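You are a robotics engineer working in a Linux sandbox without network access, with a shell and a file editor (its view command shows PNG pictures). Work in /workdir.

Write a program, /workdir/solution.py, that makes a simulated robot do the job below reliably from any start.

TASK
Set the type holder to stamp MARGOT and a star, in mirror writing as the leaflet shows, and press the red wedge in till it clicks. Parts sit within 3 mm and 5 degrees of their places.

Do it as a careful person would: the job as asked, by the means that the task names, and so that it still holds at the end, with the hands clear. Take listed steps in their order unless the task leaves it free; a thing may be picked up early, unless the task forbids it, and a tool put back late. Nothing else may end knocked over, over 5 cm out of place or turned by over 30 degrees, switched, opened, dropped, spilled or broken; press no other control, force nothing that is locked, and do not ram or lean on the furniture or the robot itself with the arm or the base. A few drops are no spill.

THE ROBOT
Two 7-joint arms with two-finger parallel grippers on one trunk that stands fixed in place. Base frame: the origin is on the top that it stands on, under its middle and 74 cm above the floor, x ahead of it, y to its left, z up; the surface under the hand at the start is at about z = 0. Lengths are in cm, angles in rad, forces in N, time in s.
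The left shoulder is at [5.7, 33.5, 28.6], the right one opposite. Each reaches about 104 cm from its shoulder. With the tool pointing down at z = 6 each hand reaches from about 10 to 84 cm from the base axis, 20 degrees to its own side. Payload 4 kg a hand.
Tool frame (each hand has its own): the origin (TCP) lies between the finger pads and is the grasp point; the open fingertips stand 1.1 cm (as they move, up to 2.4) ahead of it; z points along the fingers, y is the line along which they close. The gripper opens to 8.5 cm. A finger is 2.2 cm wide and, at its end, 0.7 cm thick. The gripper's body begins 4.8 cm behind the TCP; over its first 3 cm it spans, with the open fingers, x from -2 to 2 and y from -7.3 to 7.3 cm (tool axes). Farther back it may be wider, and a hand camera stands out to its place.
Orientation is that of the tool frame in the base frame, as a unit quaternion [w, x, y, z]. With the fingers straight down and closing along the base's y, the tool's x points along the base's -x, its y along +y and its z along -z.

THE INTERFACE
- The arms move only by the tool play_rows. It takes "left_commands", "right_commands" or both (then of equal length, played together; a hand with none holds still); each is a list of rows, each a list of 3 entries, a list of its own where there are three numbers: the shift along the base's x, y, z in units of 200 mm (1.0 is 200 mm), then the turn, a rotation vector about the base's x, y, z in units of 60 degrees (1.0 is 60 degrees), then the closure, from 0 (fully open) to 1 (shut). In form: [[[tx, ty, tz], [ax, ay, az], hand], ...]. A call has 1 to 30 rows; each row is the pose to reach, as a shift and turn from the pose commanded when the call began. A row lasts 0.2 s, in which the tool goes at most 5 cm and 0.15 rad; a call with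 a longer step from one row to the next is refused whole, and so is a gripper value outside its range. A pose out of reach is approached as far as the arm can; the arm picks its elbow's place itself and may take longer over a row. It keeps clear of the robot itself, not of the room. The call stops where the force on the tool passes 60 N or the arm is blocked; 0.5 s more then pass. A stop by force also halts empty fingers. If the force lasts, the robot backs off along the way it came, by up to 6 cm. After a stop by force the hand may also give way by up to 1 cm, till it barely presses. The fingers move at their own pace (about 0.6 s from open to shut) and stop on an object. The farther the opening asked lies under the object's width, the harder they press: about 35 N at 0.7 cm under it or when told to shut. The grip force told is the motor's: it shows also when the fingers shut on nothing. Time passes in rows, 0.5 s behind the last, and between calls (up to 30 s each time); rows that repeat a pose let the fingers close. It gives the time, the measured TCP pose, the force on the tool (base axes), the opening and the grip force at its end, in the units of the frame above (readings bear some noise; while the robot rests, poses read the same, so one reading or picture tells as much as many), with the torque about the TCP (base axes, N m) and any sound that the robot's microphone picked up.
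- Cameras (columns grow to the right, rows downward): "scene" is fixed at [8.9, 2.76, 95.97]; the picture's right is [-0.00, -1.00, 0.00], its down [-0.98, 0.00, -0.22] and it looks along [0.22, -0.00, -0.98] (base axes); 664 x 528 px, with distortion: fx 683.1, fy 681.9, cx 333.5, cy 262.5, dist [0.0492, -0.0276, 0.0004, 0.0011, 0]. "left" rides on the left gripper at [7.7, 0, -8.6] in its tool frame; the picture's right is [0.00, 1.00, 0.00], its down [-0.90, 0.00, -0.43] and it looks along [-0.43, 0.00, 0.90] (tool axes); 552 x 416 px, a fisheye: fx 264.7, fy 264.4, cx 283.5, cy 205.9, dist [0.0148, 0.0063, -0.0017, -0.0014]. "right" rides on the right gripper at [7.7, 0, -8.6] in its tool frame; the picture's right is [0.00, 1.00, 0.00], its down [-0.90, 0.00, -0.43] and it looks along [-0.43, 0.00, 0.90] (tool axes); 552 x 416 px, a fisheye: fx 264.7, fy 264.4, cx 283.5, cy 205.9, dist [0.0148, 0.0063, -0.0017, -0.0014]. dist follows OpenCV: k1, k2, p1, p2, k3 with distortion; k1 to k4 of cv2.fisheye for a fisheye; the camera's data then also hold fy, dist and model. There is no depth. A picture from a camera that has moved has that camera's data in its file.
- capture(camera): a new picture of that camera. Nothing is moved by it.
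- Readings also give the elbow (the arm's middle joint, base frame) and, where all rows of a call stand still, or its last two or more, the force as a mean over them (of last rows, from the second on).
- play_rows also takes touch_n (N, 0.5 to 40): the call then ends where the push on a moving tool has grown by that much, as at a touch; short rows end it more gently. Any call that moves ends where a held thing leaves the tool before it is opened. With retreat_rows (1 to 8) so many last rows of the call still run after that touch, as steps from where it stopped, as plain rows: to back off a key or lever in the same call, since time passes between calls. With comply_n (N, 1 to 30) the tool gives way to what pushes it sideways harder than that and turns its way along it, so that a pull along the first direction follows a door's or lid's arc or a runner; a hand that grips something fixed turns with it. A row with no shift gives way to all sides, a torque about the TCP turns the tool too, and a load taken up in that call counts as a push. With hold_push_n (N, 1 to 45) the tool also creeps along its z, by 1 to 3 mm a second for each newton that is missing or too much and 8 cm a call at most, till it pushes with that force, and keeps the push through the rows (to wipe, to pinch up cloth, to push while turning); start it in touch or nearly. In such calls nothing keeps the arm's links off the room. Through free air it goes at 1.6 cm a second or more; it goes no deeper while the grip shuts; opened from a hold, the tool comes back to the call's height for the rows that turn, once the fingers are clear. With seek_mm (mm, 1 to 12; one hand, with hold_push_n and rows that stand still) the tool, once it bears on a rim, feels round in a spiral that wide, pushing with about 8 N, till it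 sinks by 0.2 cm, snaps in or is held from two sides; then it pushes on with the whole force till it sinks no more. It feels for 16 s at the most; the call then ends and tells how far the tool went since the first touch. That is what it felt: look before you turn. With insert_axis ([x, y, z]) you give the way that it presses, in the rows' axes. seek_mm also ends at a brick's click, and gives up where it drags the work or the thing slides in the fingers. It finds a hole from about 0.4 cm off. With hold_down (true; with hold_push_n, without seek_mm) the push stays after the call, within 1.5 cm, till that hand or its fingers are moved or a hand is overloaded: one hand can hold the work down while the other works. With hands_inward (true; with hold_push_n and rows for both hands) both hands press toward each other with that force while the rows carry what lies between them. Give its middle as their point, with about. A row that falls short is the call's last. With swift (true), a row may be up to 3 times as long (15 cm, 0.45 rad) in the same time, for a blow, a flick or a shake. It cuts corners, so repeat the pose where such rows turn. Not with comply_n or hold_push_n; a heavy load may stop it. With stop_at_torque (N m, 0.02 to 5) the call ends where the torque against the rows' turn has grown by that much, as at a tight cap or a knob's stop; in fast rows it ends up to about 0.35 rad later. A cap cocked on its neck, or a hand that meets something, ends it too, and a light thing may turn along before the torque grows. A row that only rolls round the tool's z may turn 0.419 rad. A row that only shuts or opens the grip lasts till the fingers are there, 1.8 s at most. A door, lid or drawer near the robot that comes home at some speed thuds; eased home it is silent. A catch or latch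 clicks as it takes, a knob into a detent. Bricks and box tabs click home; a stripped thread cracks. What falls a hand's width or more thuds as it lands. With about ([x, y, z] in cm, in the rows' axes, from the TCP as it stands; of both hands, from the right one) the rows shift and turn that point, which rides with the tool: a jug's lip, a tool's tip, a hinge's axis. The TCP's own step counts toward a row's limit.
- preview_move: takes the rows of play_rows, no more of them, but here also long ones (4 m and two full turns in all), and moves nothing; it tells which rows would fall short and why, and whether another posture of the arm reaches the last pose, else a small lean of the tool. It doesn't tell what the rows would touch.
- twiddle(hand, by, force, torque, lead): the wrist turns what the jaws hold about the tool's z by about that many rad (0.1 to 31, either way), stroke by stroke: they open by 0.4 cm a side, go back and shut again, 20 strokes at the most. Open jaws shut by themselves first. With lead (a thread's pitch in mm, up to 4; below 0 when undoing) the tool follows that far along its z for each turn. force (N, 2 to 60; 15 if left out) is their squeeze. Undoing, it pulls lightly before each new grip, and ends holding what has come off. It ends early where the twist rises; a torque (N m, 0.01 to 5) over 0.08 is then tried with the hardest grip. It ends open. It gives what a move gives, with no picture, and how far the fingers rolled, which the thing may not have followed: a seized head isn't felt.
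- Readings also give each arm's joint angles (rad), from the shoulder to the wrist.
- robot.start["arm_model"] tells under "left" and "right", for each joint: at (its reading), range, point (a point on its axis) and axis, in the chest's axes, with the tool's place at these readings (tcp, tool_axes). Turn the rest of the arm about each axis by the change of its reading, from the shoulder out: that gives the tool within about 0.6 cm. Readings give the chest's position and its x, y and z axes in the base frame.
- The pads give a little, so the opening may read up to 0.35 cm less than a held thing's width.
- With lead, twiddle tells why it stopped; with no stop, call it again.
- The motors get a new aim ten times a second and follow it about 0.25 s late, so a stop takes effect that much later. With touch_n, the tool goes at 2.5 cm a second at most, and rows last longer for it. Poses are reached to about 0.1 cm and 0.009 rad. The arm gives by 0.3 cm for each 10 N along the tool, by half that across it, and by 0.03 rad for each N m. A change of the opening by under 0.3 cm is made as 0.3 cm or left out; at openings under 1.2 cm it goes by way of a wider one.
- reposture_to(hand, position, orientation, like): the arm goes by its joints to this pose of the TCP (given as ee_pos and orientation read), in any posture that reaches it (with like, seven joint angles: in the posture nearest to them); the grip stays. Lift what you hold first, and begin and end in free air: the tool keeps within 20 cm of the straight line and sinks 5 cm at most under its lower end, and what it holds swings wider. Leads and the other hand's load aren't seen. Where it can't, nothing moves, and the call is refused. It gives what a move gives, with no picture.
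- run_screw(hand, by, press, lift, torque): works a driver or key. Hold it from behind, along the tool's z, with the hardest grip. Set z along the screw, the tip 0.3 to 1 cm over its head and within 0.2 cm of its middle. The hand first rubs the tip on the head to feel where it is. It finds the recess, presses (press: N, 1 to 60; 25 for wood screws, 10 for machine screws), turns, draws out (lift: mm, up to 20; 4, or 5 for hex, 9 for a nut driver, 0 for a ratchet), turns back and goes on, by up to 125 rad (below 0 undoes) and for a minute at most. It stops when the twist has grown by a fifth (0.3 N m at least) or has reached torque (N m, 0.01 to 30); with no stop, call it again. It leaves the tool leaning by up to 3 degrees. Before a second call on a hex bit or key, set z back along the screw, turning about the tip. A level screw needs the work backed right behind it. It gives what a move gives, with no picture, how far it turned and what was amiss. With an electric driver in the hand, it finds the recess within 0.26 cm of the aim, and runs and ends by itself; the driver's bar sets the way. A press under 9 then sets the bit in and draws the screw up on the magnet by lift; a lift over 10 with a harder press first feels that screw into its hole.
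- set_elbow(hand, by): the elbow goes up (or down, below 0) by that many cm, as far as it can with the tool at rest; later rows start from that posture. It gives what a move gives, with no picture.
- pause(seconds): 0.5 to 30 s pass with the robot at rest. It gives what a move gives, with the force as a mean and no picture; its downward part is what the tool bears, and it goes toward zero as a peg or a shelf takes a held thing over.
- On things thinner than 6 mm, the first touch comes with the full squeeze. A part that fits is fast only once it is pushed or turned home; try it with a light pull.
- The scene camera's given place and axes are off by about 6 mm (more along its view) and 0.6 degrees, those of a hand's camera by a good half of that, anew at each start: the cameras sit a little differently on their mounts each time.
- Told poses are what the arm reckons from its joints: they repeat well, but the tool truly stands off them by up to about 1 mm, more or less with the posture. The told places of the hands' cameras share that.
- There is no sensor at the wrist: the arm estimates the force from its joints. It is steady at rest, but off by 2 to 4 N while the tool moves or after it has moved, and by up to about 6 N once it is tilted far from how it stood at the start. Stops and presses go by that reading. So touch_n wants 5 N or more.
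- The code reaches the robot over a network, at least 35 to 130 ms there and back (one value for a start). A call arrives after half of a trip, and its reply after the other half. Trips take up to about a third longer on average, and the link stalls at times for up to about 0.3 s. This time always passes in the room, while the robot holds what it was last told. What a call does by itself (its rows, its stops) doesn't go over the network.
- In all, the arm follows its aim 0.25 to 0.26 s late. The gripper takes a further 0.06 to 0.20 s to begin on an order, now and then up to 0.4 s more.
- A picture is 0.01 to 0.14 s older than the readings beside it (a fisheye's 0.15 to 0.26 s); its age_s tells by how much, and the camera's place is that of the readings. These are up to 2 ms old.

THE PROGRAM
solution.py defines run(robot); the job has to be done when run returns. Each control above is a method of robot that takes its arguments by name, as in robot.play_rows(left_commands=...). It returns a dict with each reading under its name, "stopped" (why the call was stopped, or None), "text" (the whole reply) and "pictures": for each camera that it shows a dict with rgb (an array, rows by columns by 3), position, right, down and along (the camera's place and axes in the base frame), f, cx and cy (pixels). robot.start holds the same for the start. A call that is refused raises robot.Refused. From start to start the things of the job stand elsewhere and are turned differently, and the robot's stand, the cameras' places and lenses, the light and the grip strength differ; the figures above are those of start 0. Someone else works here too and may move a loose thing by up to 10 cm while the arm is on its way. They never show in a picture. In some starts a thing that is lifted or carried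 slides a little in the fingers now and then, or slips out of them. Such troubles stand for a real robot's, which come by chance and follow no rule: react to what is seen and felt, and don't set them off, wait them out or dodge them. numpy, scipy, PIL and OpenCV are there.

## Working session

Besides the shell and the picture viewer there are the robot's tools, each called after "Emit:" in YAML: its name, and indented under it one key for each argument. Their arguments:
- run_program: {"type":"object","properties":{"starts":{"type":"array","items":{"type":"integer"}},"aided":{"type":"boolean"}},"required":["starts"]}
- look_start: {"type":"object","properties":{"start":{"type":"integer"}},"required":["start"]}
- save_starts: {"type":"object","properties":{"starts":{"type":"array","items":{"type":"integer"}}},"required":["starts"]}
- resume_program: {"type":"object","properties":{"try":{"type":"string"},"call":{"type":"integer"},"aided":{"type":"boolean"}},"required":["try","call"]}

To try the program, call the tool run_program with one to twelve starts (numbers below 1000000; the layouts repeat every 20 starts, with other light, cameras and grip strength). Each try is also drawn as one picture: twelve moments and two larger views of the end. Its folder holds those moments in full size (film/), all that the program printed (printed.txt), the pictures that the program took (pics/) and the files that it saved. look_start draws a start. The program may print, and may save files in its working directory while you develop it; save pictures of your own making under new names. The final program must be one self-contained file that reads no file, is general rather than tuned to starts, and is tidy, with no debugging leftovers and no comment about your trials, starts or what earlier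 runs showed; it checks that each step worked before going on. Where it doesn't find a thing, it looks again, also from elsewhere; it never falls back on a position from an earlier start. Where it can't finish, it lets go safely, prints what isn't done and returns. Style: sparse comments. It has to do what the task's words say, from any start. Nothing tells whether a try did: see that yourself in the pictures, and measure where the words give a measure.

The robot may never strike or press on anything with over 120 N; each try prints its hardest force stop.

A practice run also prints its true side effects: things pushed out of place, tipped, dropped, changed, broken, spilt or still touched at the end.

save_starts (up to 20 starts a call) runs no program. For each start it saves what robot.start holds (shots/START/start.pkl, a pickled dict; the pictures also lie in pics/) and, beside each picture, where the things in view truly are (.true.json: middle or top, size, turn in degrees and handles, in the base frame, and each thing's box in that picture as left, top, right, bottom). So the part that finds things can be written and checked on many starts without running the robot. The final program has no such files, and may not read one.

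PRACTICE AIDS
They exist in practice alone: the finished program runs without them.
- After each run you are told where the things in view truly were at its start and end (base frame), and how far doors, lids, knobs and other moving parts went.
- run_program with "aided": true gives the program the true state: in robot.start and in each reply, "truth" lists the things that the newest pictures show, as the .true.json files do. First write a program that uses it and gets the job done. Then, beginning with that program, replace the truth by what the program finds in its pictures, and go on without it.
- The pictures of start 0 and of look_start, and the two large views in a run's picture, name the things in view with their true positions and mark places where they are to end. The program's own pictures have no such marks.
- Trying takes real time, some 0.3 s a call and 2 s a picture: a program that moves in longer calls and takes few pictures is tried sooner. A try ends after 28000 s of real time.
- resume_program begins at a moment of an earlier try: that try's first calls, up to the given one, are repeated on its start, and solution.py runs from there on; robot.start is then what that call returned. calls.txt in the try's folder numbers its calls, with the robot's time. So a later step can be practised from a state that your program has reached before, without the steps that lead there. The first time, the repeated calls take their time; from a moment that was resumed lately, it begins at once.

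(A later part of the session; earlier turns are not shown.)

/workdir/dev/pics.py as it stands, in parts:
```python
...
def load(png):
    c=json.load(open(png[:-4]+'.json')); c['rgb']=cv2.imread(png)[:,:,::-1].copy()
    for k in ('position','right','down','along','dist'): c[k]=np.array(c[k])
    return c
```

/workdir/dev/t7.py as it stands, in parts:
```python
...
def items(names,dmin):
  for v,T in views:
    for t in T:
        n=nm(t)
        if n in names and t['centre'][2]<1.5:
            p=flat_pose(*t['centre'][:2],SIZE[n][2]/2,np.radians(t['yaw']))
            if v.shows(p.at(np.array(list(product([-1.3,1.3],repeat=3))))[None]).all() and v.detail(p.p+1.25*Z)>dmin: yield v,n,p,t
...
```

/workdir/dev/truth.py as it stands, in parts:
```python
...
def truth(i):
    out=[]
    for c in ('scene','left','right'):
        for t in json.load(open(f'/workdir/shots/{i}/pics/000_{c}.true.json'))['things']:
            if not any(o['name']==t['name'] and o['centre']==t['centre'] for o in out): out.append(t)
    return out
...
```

```bash
cd /workdir; cat src/i_job.py; cat dev/build.py
```

```text
GRIP_HEIGHT, CARRY_HEIGHT, APPROACH = 3.72, 8.1, 5.5
LANDING_GAP, PROUD, JAW_PLAY, SQUEEZE = 0.7, 0.15, 1.2, 0.8

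# How a part is taken. It goes to the holder, or else to rest: a pose on the table.
Step = namedtuple('Step', 'arm grasp rest')


def width_across(name, pose, hand):
    return float(np.abs(hand.R[:, 1] @ pose.R) @ SIZE[name])


def backed_off(hand):
    return hand.shifted(-APPROACH * hand.R[:, 2])


def carried(hand):
    return hand.shifted((CARRY_HEIGHT - GRIP_HEIGHT) * Z)


def setting_grasps(name, pose):
    """Grasps from above that leave the face toward the handle standing a little out of the fingers."""
    width, _, height = SIZE[name]
    ahead = 0 if name == 'wedge' else 1.1 + PROUD - width / 2
    for flip, heading in product((0, np.pi)[:1 + (name in REVERSIBLE)], (0, np.pi)):
        grip = Pose(np.array([ahead, 0, GRIP_HEIGHT - height / 2]), hand_axes(heading))
        yield pose @ flat_pose(0, 0, 0, flip) @ grip, grip


def shifting_grasps(name, pose, tip_over):
    """Grasps for moving a part on the table, each with the turn that it gets about the fingers' closing line."""
    size = extent(name, pose.R)
    ways = [sign * axis for axis in pose.R.T[np.abs(pose.R[2]) < 0.5] for sign in (1, -1)]
    if not tip_over:
        options = [(way, tilt, 0) for tilt in (0, 15, -15, 30, -30, 45) for way in ways]
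    else:
        ways = [-pose.R[:, 2]] if abs(pose.R[2, 2]) < 0.5 else ways
        options = [(sign * way, tilt, sign * 90) for sign, tilt in ((1, -30), (1, -18), (-1, 60)) for way in ways]
    for way, tilt, swing in options:
        tip = pose.p + (max(size[2] - 1.35, 0.25 + 1.1 * abs(np.sin(np.radians(tilt)))) - size[2] / 2) * Z
        if swing:
            tip = tip - np.sign(swing) * way * max(0.45, 1.25 - np.abs(way @ pose.R) @ SIZE[name] / 2)
        R = hand_axes(bearing(way), np.radians(tilt))
        yield Pose(tip - 2.36 * R[:, 2], R), turn(np.radians(swing) * np.cross(Z, way))


class Job:
    def __init__(self, robot):
        self.robot, self.room = robot, Room()
        self.arms = [Arm(robot, side) for side in ('left', 'right')]
        self.mast = mast_balls(np.array(robot.start['pictures']['scene']['position']))
        self.planner, self.table = Planner(self.room, self.mast), Table(self.room)
        self.arm, self.hint = self.arms[0], None

    def partner(self, arm):
        return self.arms[arm is self.arms[0]]

    def arms_in_turn(self):
        return self.arm, self.partner(self.arm)

    def other_body(self, arm):
        """The other arm as it will stand while this one works."""
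        other = self.partner(arm)
        return other.body() if other.parked else other.chain.body(other.parking, 3.4)

    # Looking

    def view_of(self, picture, mount, mast=True):
        return View(picture, mount, np.vstack([arm.body() for arm in self.arms] + [self.mast] * mast))

    def look(self, arm):
        return self.view_of(self.robot.capture(camera=arm.side)['pictures'][arm.side], arm.mount)

    def get_bearings(self):
        pictures = self.robot.start['pictures']
        views = [self.view_of(pictures[arm.side], arm.mount) for arm in self.arms]
        for view in views + [self.view_of(pictures['scene'], np.zeros(6), mast=False)]:
            self.room.add(view)
        self.room.settle()
        for view in views:
            self.table.take_in(view, holder=True)
        for arm in self.arms:
            arm.parking = self.parking_posture(arm)
        if self.table.holder and self.table.holder.pose.at(CHANNEL / 2 * X)[1] < -14:
            self.arm = self.arms[1]

    def look_from(self, spot, height, headings=None, arms=None):
        """Takes a picture from above a spot, if an arm can get there."""
        for arm in arms or self.arms_in_turn():
            for heading in headings or arm.heading + np.pi / 4 * np.array([0, 1, -1, 2, -2, 4]):
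                R = hand_axes(heading)
                visit = Visit([Pose(np.array([*spot[:2], height]) - R @ [7.7, 0, -8.6], R)], 3.4, self.table.boxes(1))
                if len(self.postures(arm, visit)):
                    self.go(arm, visit)
                    view = self.look(arm)
                    self.table.take_in(view, holder=True)
                    return view
        return None

    def search(self, done):
        """Looks where something was last seen, then wherever the table is least well seen, until done()."""
        table, grid = self.table, self.room.grid
        if self.hint is not None:
            spot, self.hint = self.hint, None
            self.look_from(spot, 27) or self.look_from((spot + Planner.HUB) / 2, 34)
        wanted = (grid[..., 0] > 1) & (grid[..., 0] < 58) & (grid[..., 1] > self.room.right + 7) & (grid[..., 1] < 38)
        wanted &= self.room.gaps > 1
        for height in (34, 25):
            spots = [np.array(spot) for spot in product((11, 26, 42), (-46, -28, -10, 10, 26))]
            while spots and not done():
                unseen = grid[wanted & (table.seen < 200 / height)][:, :2]
                gains = [np.sum(np.linalg.norm(unseen - spot, axis=1) < height / 2) for spot in spots]
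                if max(gains) < 20:
                    break
                self.look_from(spots.pop(int(np.argmax(gains))), height)
            if done():
                return
            table.seen *= 0.6
        table.doubted.clear()

    def locate(self, name):
        if not self.table.named(name):
            self.search(lambda: self.table.named(name))
        if not self.table.named(name):
            raise Trouble(f'the {name} is not to be found')
        return self.table.named(name)[0]

    def locate_holder(self):
        if self.table.holder is None:
            self.search(lambda: self.table.holder)
        if self.table.holder is None:
            raise Trouble('the holder is not to be found')

    def calibrate(self, arm):
        """Two pictures of the same types from opposite sides show how the camera really sits."""
        middle = Planner.HUB + 4 * arm.outward * Y
        marks = sorted((thing.pose.p for thing in self.table.things if thing.name in TYPE_WIDTH),
                       key=lambda p: apart(p, middle))
        spot = np.clip(np.mean(marks[:3] or [middle], 0), middle - [5, 14, 0], middle + [5, 14, 0])
        self.look_from(spot, 27, arms=[arm])
        self.look_from(spot, 24, [arm.heading + np.pi + turned for turned in (0, 0.6, -0.6, 1.2, -1.2)], [arm])
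        arm.calibrated = True

    def inspect(self, arm, thing):
        """Measures the thing from close by; forgets it if it isn't there."""
        expected, view = thing.pose, self.look(arm)
        shown = thing in self.table.take_in(view)
        pose = expected if thing.studied or not shown else thing.pose
        if thing.name in TYPE_WIDTH and thing.upright:
            spread = on_level(0.1 if shown else 0.3, 0.06 * (thing.name != 'O'))
            pose, rating = fit(view, pose, glyph_probe(thing.name), spread)
            pose, there = square_up(view, thing.name, pose), rating > 0.78
        else:
            pose, rating = fit_body(view, thing.name, pose, 0.2, 0.08)
            there = is_block(view, thing.name, pose, rating)
        if not there or thing not in self.table.things:
            self.table.forget(thing)
            self.table.doubted.append((thing.name, expected.p))
            self.hint = expected.p
            return None
        thing.pose, thing.detail = pose, view.detail(pose.p)
        return view

    def study(self, thing):
        """Looks along the wedge to see at which end its foot is."""
        views = []
        for arm, tilt, far in product(self.arms_in_turn(), (-0.3, 0.0, 0.5), (0, 4)):
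            long_way = thing.pose.R[:, 1] if abs(thing.pose.R[2, 1]) < 0.5 else thing.pose.R[:, 0]
            headings = sorted((bearing(long_way), bearing(-long_way)), key=lambda h: -np.cos(h - arm.heading))
            for heading in headings:
                R = hand_axes(heading, tilt)
                visit = Visit([Pose(thing.pose.p - R @ [0.8, 0, 6.3 + far], R)], 4.5, self.table.boxes(0.6))
                if not views and len(self.postures(arm, visit)):
                    self.go(arm, visit)
                    views.append(self.inspect(arm, thing))
                    if views[0] is None:
                        return
        if views:
            thing.pose = best_end(views, thing.name, thing.pose)
        thing.studied = True

    # Moving

    def postures(self, arm, visit, near=None):
        return self.planner.postures(arm, visit, self.other_body(arm), arm.q if near is None else near)

    def parking_visits(self, arm):
        for place in ((27, 37, 44), (30, 32, 46), (34, 27, 48), (36, 22, 56)):
            for heading in arm.heading + np.pi / 4 * np.array([0, 1, -1, 2, -2, 4]):
                yield Visit([Pose(np.array(place) * [1, arm.outward, 1.0], hand_axes(heading))], 3.4, [])

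    def parking_posture(self, arm):
        for visit in self.parking_visits(arm):
            q = self.planner.postures(arm, visit, self.partner(arm).chain.column, arm.q)
            if len(q):
                return q[0]
        return arm.q

    def park(self, arm):
        other = self.partner(arm).body()
        for visit in self.parking_visits(arm):
            if len(self.planner.postures(arm, visit, other, arm.q)):
                self.travel(arm, visit)
                break
        arm.parked = True

    def go(self, arm, visit):
        if not self.partner(arm).parked:
            self.park(self.partner(arm))
        self.arm, arm.parked = arm, False
        self.travel(arm, visit)

    def travel(self, arm, visit):
        if arm.load is None:
            arm.set_jaws(visit.opening)
        stop = None
        for _ in range(3):
            legs = self.planner.route(arm, visit, self.table.boxes(0.4), self.partner(arm).body())
            legs[-1] = legs[-1] + [visit.poses[0]] * 2
            for leg in legs:
                stop = arm.play(leg) if isinstance(leg, list) else arm.repose(leg)
                self.check_load(arm)
                if stop:
                    break
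            else:
                return
        raise Trouble(stop)

    def check_load(self, arm):
        if arm.load is not None and abs(arm.opening - arm.load_width) > 0.3:
            raise Trouble('the part has slipped')

    # Choosing how to take a part

    def taking(self, thing, grasp):
        opening = width_across(thing.name, thing.pose, grasp) + JAW_PLAY
        return Visit([backed_off(grasp), grasp, carried(grasp)], opening, self.table.boxes(0.1, thing))

    def setting(self, index, grip):
        """From a pose that shows one of the holder's ends, over the slot and down into it."""
        holder = self.table.holder.pose
        landing = slot(index, LANDING_GAP) @ grip
        sight = np.clip(landing.p[0], *((6, 13) if grip.R[0, 0] > 0 else (4.2, 11.2)))
        poses = [carried(landing).shifted((sight - landing.p[0]) * X), carried(landing), landing]
        return Visit([holder @ pose for pose in poses], SIZE[ROW[index]][1] + 0.9, [])

    def putting(self, thing, grasp, rest):
        hand = rest @ thing.pose.inverse() @ grasp
        opening = width_across(thing.name, thing.pose, grasp) + JAW_PLAY
        return Visit([carried(hand), hand, backed_off(hand)], opening, self.table.boxes(0.3, thing))

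    def direct_step(self, arm, thing, index):
        options = []
        for grasp, grip in setting_grasps(thing.name, thing.pose):
            taking = self.postures(arm, self.taking(thing, grasp))
            setting = self.postures(arm, self.setting(index, grip), taking[0]) if len(taking) else []
            if len(setting):
                options.append((1.5 * effort(taking[0], arm.q) + effort(setting[0], taking[0]), Step(arm, grasp, None)))
        return min(options, key=lambda option: option[0])[1] if options else None

    def shifting_step(self, arm, thing, index, tip_over):
        for grasp, swing in shifting_grasps(thing.name, thing.pose, tip_over):
            taking = self.postures(arm, self.taking(thing, grasp))
            rest = self.resting_place(arm, thing, index, grasp, swing, taking[0]) if len(taking) else None
            if rest:
                return Step(arm, grasp, rest)
        return None

    def resting_place(self, arm, thing, index, grasp, swing, near, picky=True):
        """Where to put the thing down so that its next step can be done."""
        spots = self.table.free_spots(thing)
        for spot, yaw in product(spots[np.r_[:min(len(spots), 3), 3:len(spots):5]], (0, 0.8, -0.8, 1.6, -1.6, 3.1)):
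            R = turn(yaw * Z) @ swing @ thing.pose.R
            rest = Pose(spot + extent(thing.name, R)[2] / 2 * Z, R)
            if len(self.postures(arm, self.putting(thing, grasp, rest), near)):
                if not picky or self.can_go_on(thing, rest, index):
                    return rest
        return None

    def can_go_on(self, thing, rest, index):
        before, thing.pose = thing.pose, rest
        if thing.upright:
            fine = any(self.direct_step(arm, thing, index) for arm in self.arms_in_turn())
        else:
            grasp, _ = next(shifting_grasps(thing.name, rest, True))
            fine = any(len(self.postures(arm, self.taking(thing, grasp))) for arm in self.arms_in_turn())
        thing.pose = before
        return fine

    def choose(self, thing, index):
        for arm in self.arms_in_turn():
            step = self.direct_step(arm, thing, index) if thing.upright else self.shifting_step(arm, thing, index, True)
            if step:
                return step
        for arm in self.arms_in_turn():
            step = self.shifting_step(arm, thing, index, False)
            if step:
                return step
        raise Trouble(f'the {thing.name} is out of reach')

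    # Handling

    def fetch(self, index):
        """Takes up the row's next part; returns it, the step and the hand's pose in the part's frame."""
        name = ROW[index]
        for _ in range(8):
            self.locate_holder()
            thing = self.locate(name)
            if name == 'wedge' and not thing.studied:
                self.study(thing)
                continue
            step = self.choose(thing, index)
            arm, planned = step.arm, thing.pose
            if not arm.calibrated:
                self.calibrate(arm)
                continue
            self.go(arm, self.taking(thing, step.grasp))
            if not self.inspect(arm, thing):
                continue
            change = min((thing.pose @ flat_pose(0, 0, 0, flip) @ planned.inverse()
                          for flip in (0, np.pi)[:1 + (name in REVERSIBLE and thing.upright)]),
                         key=lambda pose: -np.trace(pose.R))
            grasp = change @ step.grasp
            visit = self.taking(thing, grasp)
            near = apart(thing.pose.p, planned.p) < 1.2 and np.trace(change.R) > 2.94
            if near and self.planner.serves(arm, arm.q[None], Visit([arm.aim] + visit.poses, *visit[1:]),
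                                            self.other_body(arm))[0]:
                thing.pose = change @ planned
                self.grab(arm, thing, grasp)
                return thing, step, thing.pose.inverse() @ grasp
        raise Trouble(f'the {name} could not be taken')

    def grab(self, arm, thing, grasp):
        width = width_across(thing.name, thing.pose, grasp)
        along = grasp.R[:, 2]
        arm.move(grasp.shifted(-2.2 * along), 1.7)
        thing.mark = object()
        if arm.feel(grasp, 0.45, 9):
            arm.move(backed_off(grasp), 2)
            raise Trouble('the fingers met something')
        arm.jaws(width - SQUEEZE)
        if abs(arm.opening - width) > 0.13:
            found = arm.opening
            arm.jaws(width + JAW_PLAY)
            arm.move(backed_off(grasp), 2)
            thing.studied = False
            raise Trouble(f'the jaws found {found:.2f} cm instead of {width:.2f}')
        arm.load, arm.load_width = grasp.inverse().at(thing.pose.p), width
        self.table.forget(thing)
        self.carrying = thing, grasp
        arm.move(carried(grasp), 1.5)
        self.check_load(arm)

    def let_go(self, arm, opening, away):
        arm.jaws(opening)
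        arm.load = None
        arm.move(away, 2, rest=2)

    def put_down(self, arm, thing, grasp, rest):
        visit = self.putting(thing, grasp, rest)
        self.go(arm, visit)
        hand = visit.poses[1]
        arm.move(hand.shifted(1.1 * Z), 1.2)
        if arm.feel(hand.shifted(-0.1 * Z), 0.25):
            arm.move(arm.aim.shifted(0.08 * Z))
        self.check_load(arm)
        self.let_go(arm, visit.opening, backed_off(arm.aim))
        thing.pose, thing.detail, thing.studied = rest, 5.0, False
        self.table.things.append(thing)

    def track_holder(self, view):
        """Measures the holder anew; returns whether it is about where it was."""
        before = self.table.holder.pose
        pose, rating, _ = fit_holder(view, before, 0.25)
        if rating < 3.5:
            found = find_holder(view, self.room)
            if found is None:
                self.table.holder, self.hint = None, before.at(CHANNEL / 2 * X)
                self.locate_holder()
                return False
            pose = found.pose
        self.table.holder.pose = pose
        return max(apart(pose.at(u * X), before.at(u * X)) for u in (0, CHANNEL)) < 0.8

    def measure_held(self, arm, view, name, grip):
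        """The held part in the tool frame, and how that shifts for each cm that it has slid out."""
        held, top = grip.inverse(), SIZE[name][2] / 2 * Z
        held = held.shifted(fingers_middle(view, arm.pose, arm.opening) * Y)
        pose = arm.pose @ held
        for spread in ([0.2, 0.03, 0.2, 0, 0.03, 0], [0.04, 0.02, 0.05, 0, 0.02, 0]):
            probe = glyph_probe(name) if name in TYPE_WIDTH else body_probe(view, name, pose)
            pose, rating = fit(view, pose, probe, spread, arm.pose.R, rounds=5)
        if rating < (0.7 if name in TYPE_WIDTH else 2.5):
            raise Trouble(f'the {name} sits askew in the fingers')
        if name not in TYPE_WIDTH:
            return Pose(arm.pose.inverse().at(pose.p) * [1, 0, 1] + held.p * Y, held.R), np.zeros(3)
        eye, face = arm.pose.inverse().at([view.camera.p, pose.at(top)])
        ray = (face - eye) / (face - eye)[2]
        return held.shifted(((face + ray * (held.at(top) - face)[2]) - held.at(top)) * X), ray * X

    def lower_into(self, arm, landing, floor_slack):
        """Lowers the held part; returns how far above the expected height it touched down."""
        above = landing.shifted((RIM - FLOOR + 0.55) * Z)
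        offset = np.zeros(3)
        for _ in range(3):
            arm.move(landing.raised_to(max(arm.aim.p[2], above.p[2] + 1.2)).shifted(offset), 1.5)
            arm.play(glide(arm.aim, above.shifted(offset + 0.9 * Z), 0.8) +
                     glide(above.shifted(offset + 0.9 * Z), above.shifted(offset), 0.3))
            error = (arm.pose.p - above.p) @ landing.R[:, 1]
            if abs(error) < 0.025:
                break
            offset = offset - 0.8 * error * landing.R[:, 1]
        arm.feel(landing.shifted(offset - floor_slack * Z), 0.2)
        self.check_load(arm)
        return arm.pose.p[2] - landing.p[2]

    def insert(self, arm, index, grip):
        name = ROW[index]
        nudges = [0, 0, 0.035, -0.035, 0.07, -0.07]
        for _ in range(9):
            self.go(arm, self.setting(index, grip))
            view = self.look(arm)
            if not self.track_holder(view):
                continue
            held, slip = self.measure_held(arm, view, name, grip)
            holder = self.table.holder.pose
            landing = holder @ slot(index, LANDING_GAP).shifted(nudges.pop(0) * Y) @ held.inverse()
            high = self.lower_into(arm, landing, 0.7)
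            if high < 0.8:
                break
            arm.move(arm.aim.raised_to(CARRY_HEIGHT), 1.5)
            if not nudges:
                raise Trouble(f'the {name} does not go into the holder')
        else:
            raise Trouble('the holder does not stay put')
        if name == 'wedge':
            self.press(arm)
        else:
            home = holder @ slot(index, -0.05) @ held.shifted(slip * max(high, 0)).inverse()
            start = arm.aim.shifted(0.12 * Z)
            way = ((home.p - arm.pose.p) @ holder.R[:, 0]) * holder.R[:, 0]
            arm.play([start] + glide(start, start.shifted(way), 0.2))
        self.let_go(arm, SIZE[name][1] + 0.9, arm.aim.raised_to(9.5))

    def press(self, arm):
        """Pushes harder step by step until the wedge clicks, then eases off without pulling."""
        arm.heard.clear()
        top = arm.aim
        for depth in (1.0, 1.3, 1.6, 1.9):
            arm.play(glide(arm.aim, top.shifted(-depth * Z), 0.25), give=2.5)
            if self.clicked(arm) or arm.push > 40:
                break
        arm.move(Pose(arm.aim.p * [1, 1, 0] + (arm.pose.p[2] - 0.15) * Z, arm.aim.R), 0.3)

    def clicked(self, arm):
        return 'snap' in ' '.join(arm.heard).split('pop')[-1]

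    def in_place(self, arm, index):
        name, view = ROW[index], self.look(arm)
        pose, rating, _ = fit_holder(view, self.table.holder.pose, 0.1)
        if rating > 3.5:
            self.table.holder.pose = pose
        place = self.table.holder.pose @ slot(index)
        if name in TYPE_WIDTH:
            pose, rating = fit(view, place, glyph_probe(name), [0.2, 0.04, 0, 0, 0, 0.02], place.R)
            return rating > 0.78 and apart(pose.p, place.p) < 0.5
        return True

    def set_part(self, index):
        trouble = None
        for _ in range(10):
            try:
                thing, step, grip = self.fetch(index)
                if step.rest:
                    self.put_down(step.arm, thing, thing.pose @ grip, step.rest)
                    continue
                self.insert(step.arm, index, grip)
                if self.in_place(step.arm, index):
                    return
                raise Trouble(f'the {ROW[index]} is not in its place')
            except Trouble as error:
                trouble = error
                print(f'{ROW[index]}: {error}')
                self.free_hand(index)
        raise Trouble(f'the {ROW[index]} could not be set: {trouble}')

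    def free_hand(self, index):
        arm = self.arm
        if arm.load is None:
            return
        thing, grasp = self.carrying
        if arm.opening > arm.load_width - 0.3:
            rest = self.resting_place(arm, thing, index, grasp, np.eye(3), arm.q, picky=False)
            self.put_down(arm, thing, grasp, rest or thing.pose)
        else:
            arm.load, self.hint = None, arm.pose.p
            arm.move(arm.aim.raised_to(CARRY_HEIGHT))

    def do(self):
        self.get_bearings()
        self.search(lambda: not self.table.missing())
        for index in range(len(ROW)):
            self.set_part(index)
            self.table.filled = index + 1


def run(robot):
    job = Job(robot)
    try:
        job.do()
        print('The row is set and the wedge has clicked.')
    except (Trouble, robot.Refused) as error:
        print(f'Not done: {", ".join(ROW[job.table.filled:])} ({error}).')
    job.park(job.arm)
import glob,sys
src=''.join(open(f).read() for f in sorted(glob.glob('/workdir/src/[a-z]_*.py')))
open('/workdir/dev/sol.py','w').write(src)
if len(sys.argv)>1:
    extra=open('/workdir/dev/debug.py').read() if sys.argv[1]=='debug' else ''
    open('/workdir/solution.py','w').write(src+extra)
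```

```bash
cd /workdir; cat dev/truth.py dev/pics.py dev/t3.py dev/t4.py dev/t5.py; ls runs; ls runs/012*; cat runs/012*/calls.txt | head -20; cat solution.py | head -80
```

```text
import json,pickle,numpy as np
def truth(i):
    out=[]
    for c in ('scene','left','right'):
        for t in json.load(open(f'/workdir/shots/{i}/pics/000_{c}.true.json'))['things']:
            if not any(o['name']==t['name'] and o['centre']==t['centre'] for o in out): out.append(t)
    return out
if __name__=='__main__':
  for i in range(20):
    d=pickle.load(open(f'/workdir/shots/{i}/start.pkl','rb'))
    print('---',i,'L',d['left_ee_pos'],'R',d['right_ee_pos'],'cam',d['pictures']['scene']['position'],round(d['pictures']['scene']['f']),d['pictures']['scene']['rgb'].shape, d['pictures']['left']['f'],d['pictures']['left']['rgb'].shape,d['pictures']['left'].get('model'))
    s=''
    for t in sorted(truth(i),key=lambda t:t['name']):
        n=t['name'].replace('letter ','').replace(' type','')
        if 'ring' in n: continue
        s+=f"{n}:{t['centre'][0]},{t['centre'][1]},{t['yaw']:.0f}"+(f",T{t['tilt']}" if t['tilt'] else '')+' | '
    print(s)
import json,cv2,numpy as np
def load(png):
    c=json.load(open(png[:-4]+'.json')); c['rgb']=cv2.imread(png)[:,:,::-1].copy()
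    for k in ('position','right','down','along','dist'): c[k]=np.array(c[k])
    return c
from sol import *
import pickle
def startviews(i):
    s=pickle.load(open(f'/workdir/shots/{i}/start.pkl','rb'))
    ch={a:Chain(s,a) for a in ('left','right')}
    hid=np.vstack([ch[a].body(np.array(s[a+'_joint angles']),s[a+'_opening']) for a in ch]+[mast_balls(s['pictures']['scene']['position'])])
    return s,[View(s['pictures'][a],np.zeros(6),hid) for a in ch]
def heldview(p):
    h=hand_balls(p['open']); h[:,:3]=Pose(p['tcp'],p['R']).at(h[:,:3])
    return View(p,np.zeros(6),h)
def show(v):
    im=v.picture['rgb'].copy(); im[v.clear==0,2]=160; return im
if __name__=='__main__':
    ims=[]
    for i in (0,4): ims+=[show(v) for v in startviews(i)[1]]
    P=pickle.load(open('../runs/009_start2/pics.pkl','rb'))
    for k in (0,17,19,42): ims.append(show(heldview(P[k])))
    cv2.imwrite('a.png',np.vstack([np.hstack(ims[:4]),np.hstack(ims[4:])])[:,:,::-1])
    s=pickle.load(open(f'/workdir/shots/0/start.pkl','rb')); c=Chain(s,'left')
    from kin0 import Kin
    k=Kin(s,'left'); q=np.array([.3,.5,-1,1.2,.4,1.,2.]); print(k.fk(q)[0],c.forward(q[None])[0])
    import time; t=time.time(); Q=c.postures(Pose(np.array([35,5,4.]),hand_axes(1.0)),q); print(time.time()-t,len(Q)); print(Q[::5].round(2))
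from t3 import *
from truth import truth
def allviews(i):
    s,V=startviews(i)
    ch={a:Chain(s,a) for a in ('left','right')}
    hid=np.vstack([ch[a].body(np.array(s[a+'_joint angles']),s[a+'_opening']) for a in ch]+[mast_balls(s['pictures']['scene']['position'])[np.r_[0:28,33:60]]])
    return s,V+[View(s['pictures']['scene'],np.zeros(6),hid)]
if __name__=='__main__':
  ims=[]
  for i in range(20):
    s,V=allviews(i); r=Room()
    for v in V: r.add(v)
    r.settle()
    T={t['name']:t for t in truth(i)}
    L=T['letter l type']['centre']; lf=T['name stamp leaflet']
    print(i,'right',r.right-(L[1]+15.5),'back',r.back-(L[0]-43))
    im=np.zeros(r.grid.shape,np.uint8)
    for v in V[::-1]:
        m=v.shows(r.grid); im[m]=np.clip(v.colours(r.grid)[m],0,255)
    im[r.blocked,2]=255; im[r.wood,0]=255
    P=flat_pose(*lf['centre'][:2],0,np.radians(lf['yaw']+90)).at([[-9.7,-21,0],[-9.7,21,0],[9.7,21,0],[9.7,-21,0]])
    cv2.polylines(im,[((P[:,1::-1]+[80,10])*2).round().astype(np.int32)],True,(0,255,0))
    ims.append(im[::-1,::-1])
  cv2.imwrite('a.png',cv2.resize(np.vstack([np.hstack(ims[i:i+4]) for i in range(0,20,4)]),None,fx=1.5,fy=1.5)[:,:,::-1])
from t4 import *
import time
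def nm(t): 
    n=t['name'].replace('letter ','').replace(' type','').replace('blank ','').replace('locking ','').replace('type ','')
    return n.upper() if len(n)==1 else n
def compare(f,T):
    t=min(T,key=lambda t:np.linalg.norm(np.array(t['centre'][:2])-f.pose.p[:2])); d=np.linalg.norm(np.array(t['centre'][:2])-f.pose.p[:2])
    per={'star':72,'O':1e-3,'spacer':180}.get(f.name,360)
    e=(np.degrees(bearing(f.pose.R[:,0]))-t['yaw']+per/2)%per-per/2
    return t,d,e
if __name__=='__main__':
  for i in range(20):
    s,V=allviews(i); r=Room()
    for v in V: r.add(v)
    r.settle(); T=truth(i)
    for v in V[:2]:
        t0=time.time(); F=find_types(v,r); dt=time.time()-t0
        out=''
        for f in F:
            t,d,e=compare(f,T)
            ok=nm(t)==f.name and d<1.2 and abs(e)<10
            out+=f"{f.name}:{f.rating:.2f}/{f.detail:.0f} " if ok else f"[[{f.name} as {nm(t)} {f.rating:.2f}/{f.detail:.0f} d{d:.1f} e{e:.0f}]] "
        for t in T:
            if nm(t) in TYPE_WIDTH and not any(f.name==nm(t) for f in F):
                P=np.array([t['centre'][:2]+[2.5]])
                if v.shows(P[None])[0,0] and v.detail(P[0])>4: out+=f"<miss {nm(t)} {v.detail(P[0]):.1f}> "
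        print(i,f'{dt:.1f}s',out)
002_start1
003_start0
004_start0
005_start0
006_start0
007_start10
008_start0
009_start2
010_start2
011_start2
012_start2
calls.txt
film
film.png
pics
printed.txt
solution.py
1 1.3 s play_rows
2 4.3 s play_rows
3 6.0 s play_rows
4 6.1 s capture
5 7.3 s play_rows
6 8.9 s play_rows
7 10.2 s play_rows
8 10.2 s capture
9 12.8 s play_rows
10 14.1 s play_rows
11 14.2 s capture
12 16.6 s play_rows
13 18.0 s play_rows
14 18.0 s capture
15 19.8 s play_rows
16 21.2 s play_rows
17 21.3 s capture
18 25.9 s play_rows
19 26.0 s capture
20 27.1 s play_rows
import numpy as np, cv2, pickle, time
from scipy.spatial.transform import Rotation as Rot
DOWN = np.diag([-1., 1., -1.])
CAM_AT = np.array([7.7, 0, -8.6])
def rz(a): return Rot.from_euler('z', a, degrees=True).as_matrix()
def ry(a): return Rot.from_euler('y', a, degrees=True).as_matrix()
def rx(a): return Rot.from_euler('x', a, degrees=True).as_matrix()
def RR(yaw,tilt): return rz(yaw)@ry(tilt)@DOWN
class Arm:
    def __init__(s, robot, name):
        s.robot=robot; s.name=name; s.read(robot.start); s.grip=0.0; s.sync(); s.yaw=0; s.tilt=0; s.angles()
    def sync(s): s.cp=s.p.copy(); s.cR=s.R.copy()
    def angles(s):
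        M=s.R@DOWN; y=np.degrees(np.arctan2(-M[0,1],M[1,1])); s.yaw=s.yaw+(y-s.yaw+180)%360-180
        M=rz(-s.yaw)@M; s.tilt=np.degrees(np.arctan2(M[0,2],M[2,2]))
    def read(s, r):
        s.r=r
        s.p=np.array(r[s.name+'_ee_pos'],float)
        s.R=Rot.from_quat(r[s.name+'_orientation'],scalar_first=True).as_matrix()
        s.q=np.array(r[s.name+'_joint angles']); s.f=np.array(r[s.name+'_ft_force']); s.open=r[s.name+'_opening']
    def play(s, poses, **k):
        rows=[[((p-s.cp)/20).tolist(),(Rot.from_matrix(R@s.cR.T).as_rotvec()/(np.pi/3)).tolist(),s.grip] for p,R in poses]
        r=s.robot.play_rows(**{s.name+'_commands':rows},**k); s.read(r)
        s.cp,s.cR=np.array(poses[-1][0],float),poses[-1][1]
        if r['stopped']: print('STOP',r['stopped']); s.sync()
        elif np.linalg.norm(s.p-s.cp)>0.6 and not k:
            print(r['text'],s.cp); raise RuntimeError('short')
        return r
    def rows(s,p,yaw,tilt,step=4.0,turn=7.5):
        d=np.array(p,float)-s.cp
        n=int(max(1,np.ceil(np.linalg.norm(d)/step),np.ceil(np.hypot(yaw-s.yaw,tilt-s.tilt)/turn)))
        return [(s.cp+d*i/n,s.yaw+(yaw-s.yaw)*i/n,s.tilt+(tilt-s.tilt)*i/n) for i in range(1,n+1)]
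    def go(s,p,yaw=None,tilt=None,grip=None,step=4.0,turn=7.5,**k):
        yaw=s.yaw if yaw is None else yaw; tilt=s.tilt if tilt is None else tilt
        if grip is not None: s.grip=grip
        W=s.rows(p,yaw,tilt,step,turn)
        for i in range(0,len(W),20):
            ch=W[i:i+20]
            r=s.play([(p,RR(y,t)) for p,y,t in ch],**k); s.yaw,s.tilt=ch[-1][1:]
            if r['stopped']: s.angles(); break
        return r
    def jaws(s,g):
        s.grip=g; return s.play([(s.cp,s.cR)])
    def cam_to(s,c,yaw,tilt,**k):
        return s.go(np.array(c)-RR(yaw,tilt)@CAM_AT,yaw,tilt,**k)
    def snap(s):
        r=s.robot.capture(camera=s.name); p=dict(r['pictures'][s.name]); p['tcp']=s.p.copy(); p['R']=s.R.copy(); p['truth']=r.get('truth'); p['open']=s.open; p['arm']=s.name
        return p
np.set_printoptions(precision=3,suppress=True,linewidth=200)
def run(robot):
    a=Arm(robot,'left'); a.yaw=88; a.angles(); a.grip=0.78
    a.cp=np.array([35.0,-7.33,4.0])
    def tr():
        p=a.snap(); print([(x['name'],x['centre'],x['yaw'],x['tilt'],x['foot_top_z']) for x in p['truth'] if 'wedge' in x['name']])
    def go(z,x=35):
        r=a.go([x,-7.33,z],step=.2,swift=False); print(z,a.p,a.f,a.open,{k:v for k,v in r.items() if 'heard' in k})
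    go(3.4); tr(); go(4.2); tr()
    a.jaws(0.5); print(a.r.get('heard')); tr(); robot.pause(seconds=2); tr()
    a.jaws(0.78)
    for z in (4.4,4.5,4.6,4.7,4.8,5.0): go(z); tr()
    go(4.6); a.jaws(0.5); go(7); tr(); a.jaws(1.0)
    a.go([35,-7.33,5.8],step=.4)
    for z in (5.2,5.0,4.8,4.6): go(z); 
    tr(); go(6); tr()
```

View /workdir/start0/pics/000_scene.png

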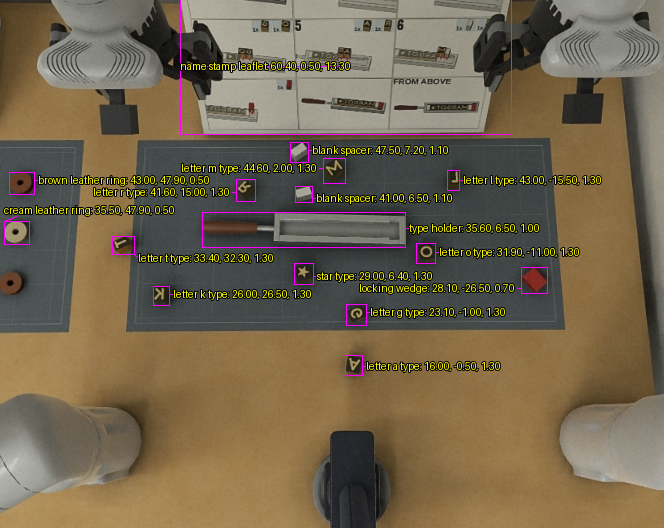

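```bash
cd /workdir/dev; python3 - <<'E'
import pickle,numpy as np,cv2,json
from truth import truth
for t in truth(0): print(t)
s=pickle.load(open('../shots/0/start.pkl','rb')); print(s.keys()); print({k:v for k,v in s['pictures']['left'].items() if k!='rgb'})
P=pickle.load(open('../runs/009_start2/pics.pkl','rb'))
cv2.imwrite('a.png',np.vstack([np.hstack([P[k]['rgb'] for k in r]) for r in ((5,6,7),(9,40,42))])[:,:,::-1])
E
```

```text
{'name': 'type holder', 'centre': [35.6, 6.5, 1.0], 'size': [29.3, 4.2, 2.0], 'yaw': -92.0, 'tilt': 0, 'foot_top_z': [0.0, 2.0], 'box': [202, 212, 405, 247]}
{'name': 'blank spacer', 'centre': [47.5, 7.2, 1.1], 'size': [1.2, 2.2, 2.2], 'yaw': 35.0, 'tilt': 0, 'foot_top_z': [0.0, 2.3], 'box': [290, 142, 308, 162]}
{'name': 'star type', 'centre': [29.0, 6.4, 1.3], 'size': [2.2, 2.2, 2.5], 'yaw': 105.0, 'tilt': 0, 'foot_top_z': [0.0, 2.5], 'box': [294, 263, 313, 284]}
{'name': 'letter t type', 'centre': [33.4, 32.3, 1.3], 'size': [1.4, 2.2, 2.5], 'yaw': 26.0, 'tilt': 0, 'foot_top_z': [0.0, 2.5], 'box': [112, 236, 134, 254]}
{'name': 'letter o type', 'centre': [31.9, -11.0, 1.3], 'size': [2.0, 2.2, 2.5], 'yaw': 98.0, 'tilt': 0, 'foot_top_z': [0.0, 2.5], 'box': [416, 243, 435, 263]}
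{'name': 'letter g type', 'centre': [23.1, -1.0, 1.3], 'size': [1.8, 2.2, 2.5], 'yaw': 24.0, 'tilt': 0, 'foot_top_z': [0.0, 2.5], 'box': [346, 304, 366, 325]}
{'name': 'letter r type', 'centre': [41.6, 15.0, 1.3], 'size': [1.6, 2.2, 2.5], 'yaw': 49.0, 'tilt': 0, 'foot_top_z': [0.0, 2.5], 'box': [236, 179, 255, 201]}
{'name': 'letter a type', 'centre': [16.0, -0.5, 1.3], 'size': [1.9, 2.2, 2.5], 'yaw': 78.0, 'tilt': 0, 'foot_top_z': [0.0, 2.5], 'box': [345, 355, 362, 375]}
{'name': 'letter m type', 'centre': [44.6, 2.0, 1.3], 'size': [2.3, 2.2, 2.5], 'yaw': -56.0, 'tilt': 0, 'foot_top_z': [0.0, 2.5], 'box': [323, 158, 345, 183]}
{'name': 'blank spacer', 'centre': [41.0, 6.5, 1.1], 'size': [1.2, 2.2, 2.2], 'yaw': -163.0, 'tilt': 0, 'foot_top_z': [0.0, 2.3], 'box': [295, 186, 312, 202]}
{'name': 'locking wedge', 'centre': [28.1, -26.5, 0.7], 'size': [1.4, 2.8, 2.2], 'yaw': -51.0, 'tilt': 90, 'foot_top_z': [0.0, 1.4], 'box': [521, 267, 547, 293]}
{'name': 'letter l type', 'centre': [43.0, -15.5, 1.3], 'size': [1.3, 2.2, 2.5], 'yaw': -90.0, 'tilt': 0, 'foot_top_z': [0.0, 2.5], 'box': [447, 170, 459, 190]}
{'name': 'name stamp leaflet', 'centre': [60.4, 0.5, 13.3], 'size': [42.0, 19.3, 26.5], 'yaw': -90.0, 'tilt': 0, 'foot_top_z': [0.0, 26.5], 'box': [180, -4, 511, 134]}
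{'name': 'letter k type', 'centre': [26.0, 26.5, 1.3], 'size': [1.6, 2.2, 2.5], 'yaw': -90.0, 'tilt': 0, 'foot_top_z': [0.0, 2.5], 'box': [153, 286, 169, 305]}
{'name': 'brown leather ring', 'centre': [43.0, 47.9, 0.5], 'size': [3.2, 3.2, 1.0], 'yaw': -90.0, 'tilt': 0, 'foot_top_z': [0.0, 1.0], 'box': [9, 172, 34, 194]}
{'name': 'cream leather ring', 'centre': [35.5, 47.9, 0.5], 'size': [3.2, 3.2, 1.0], 'yaw': -90.0, 'tilt': 0, 'foot_top_z': [0.0, 1.0], 'box': [4, 221, 29, 244]}
dict_keys(['stopped', 'text', 'clock', 'left_ee_pos', 'left_orientation', 'left_ft_force', 'left_moment', 'left_opening', 'left_finger_force', 'left_joint angles', 'left_elbow', 'right_ee_pos', 'right_orientation', 'right_ft_force', 'right_moment', 'right_opening', 'right_finger_force', 'right_joint angles', 'right_elbow', 'chest position', 'chest axes', 'pictures', 'arm_model'])
{'position': array([33.72, 20.01, 42.25]), 'right': array([-1.6e-03,  1.0e+00, -8.0e-04]), 'down': array([0.9022, 0.0018, 0.4314]), 'along': array([ 4.314e-01, -1.000e-04, -9.022e-01]), 'f': 264.7, 'cx': 283.5, 'cy': 205.9, 'fy': 264.4, 'dist': array([ 0.0148,  0.0063, -0.0017, -0.0014]), 'model': 'fisheye', 'age_s': 0.167}
```

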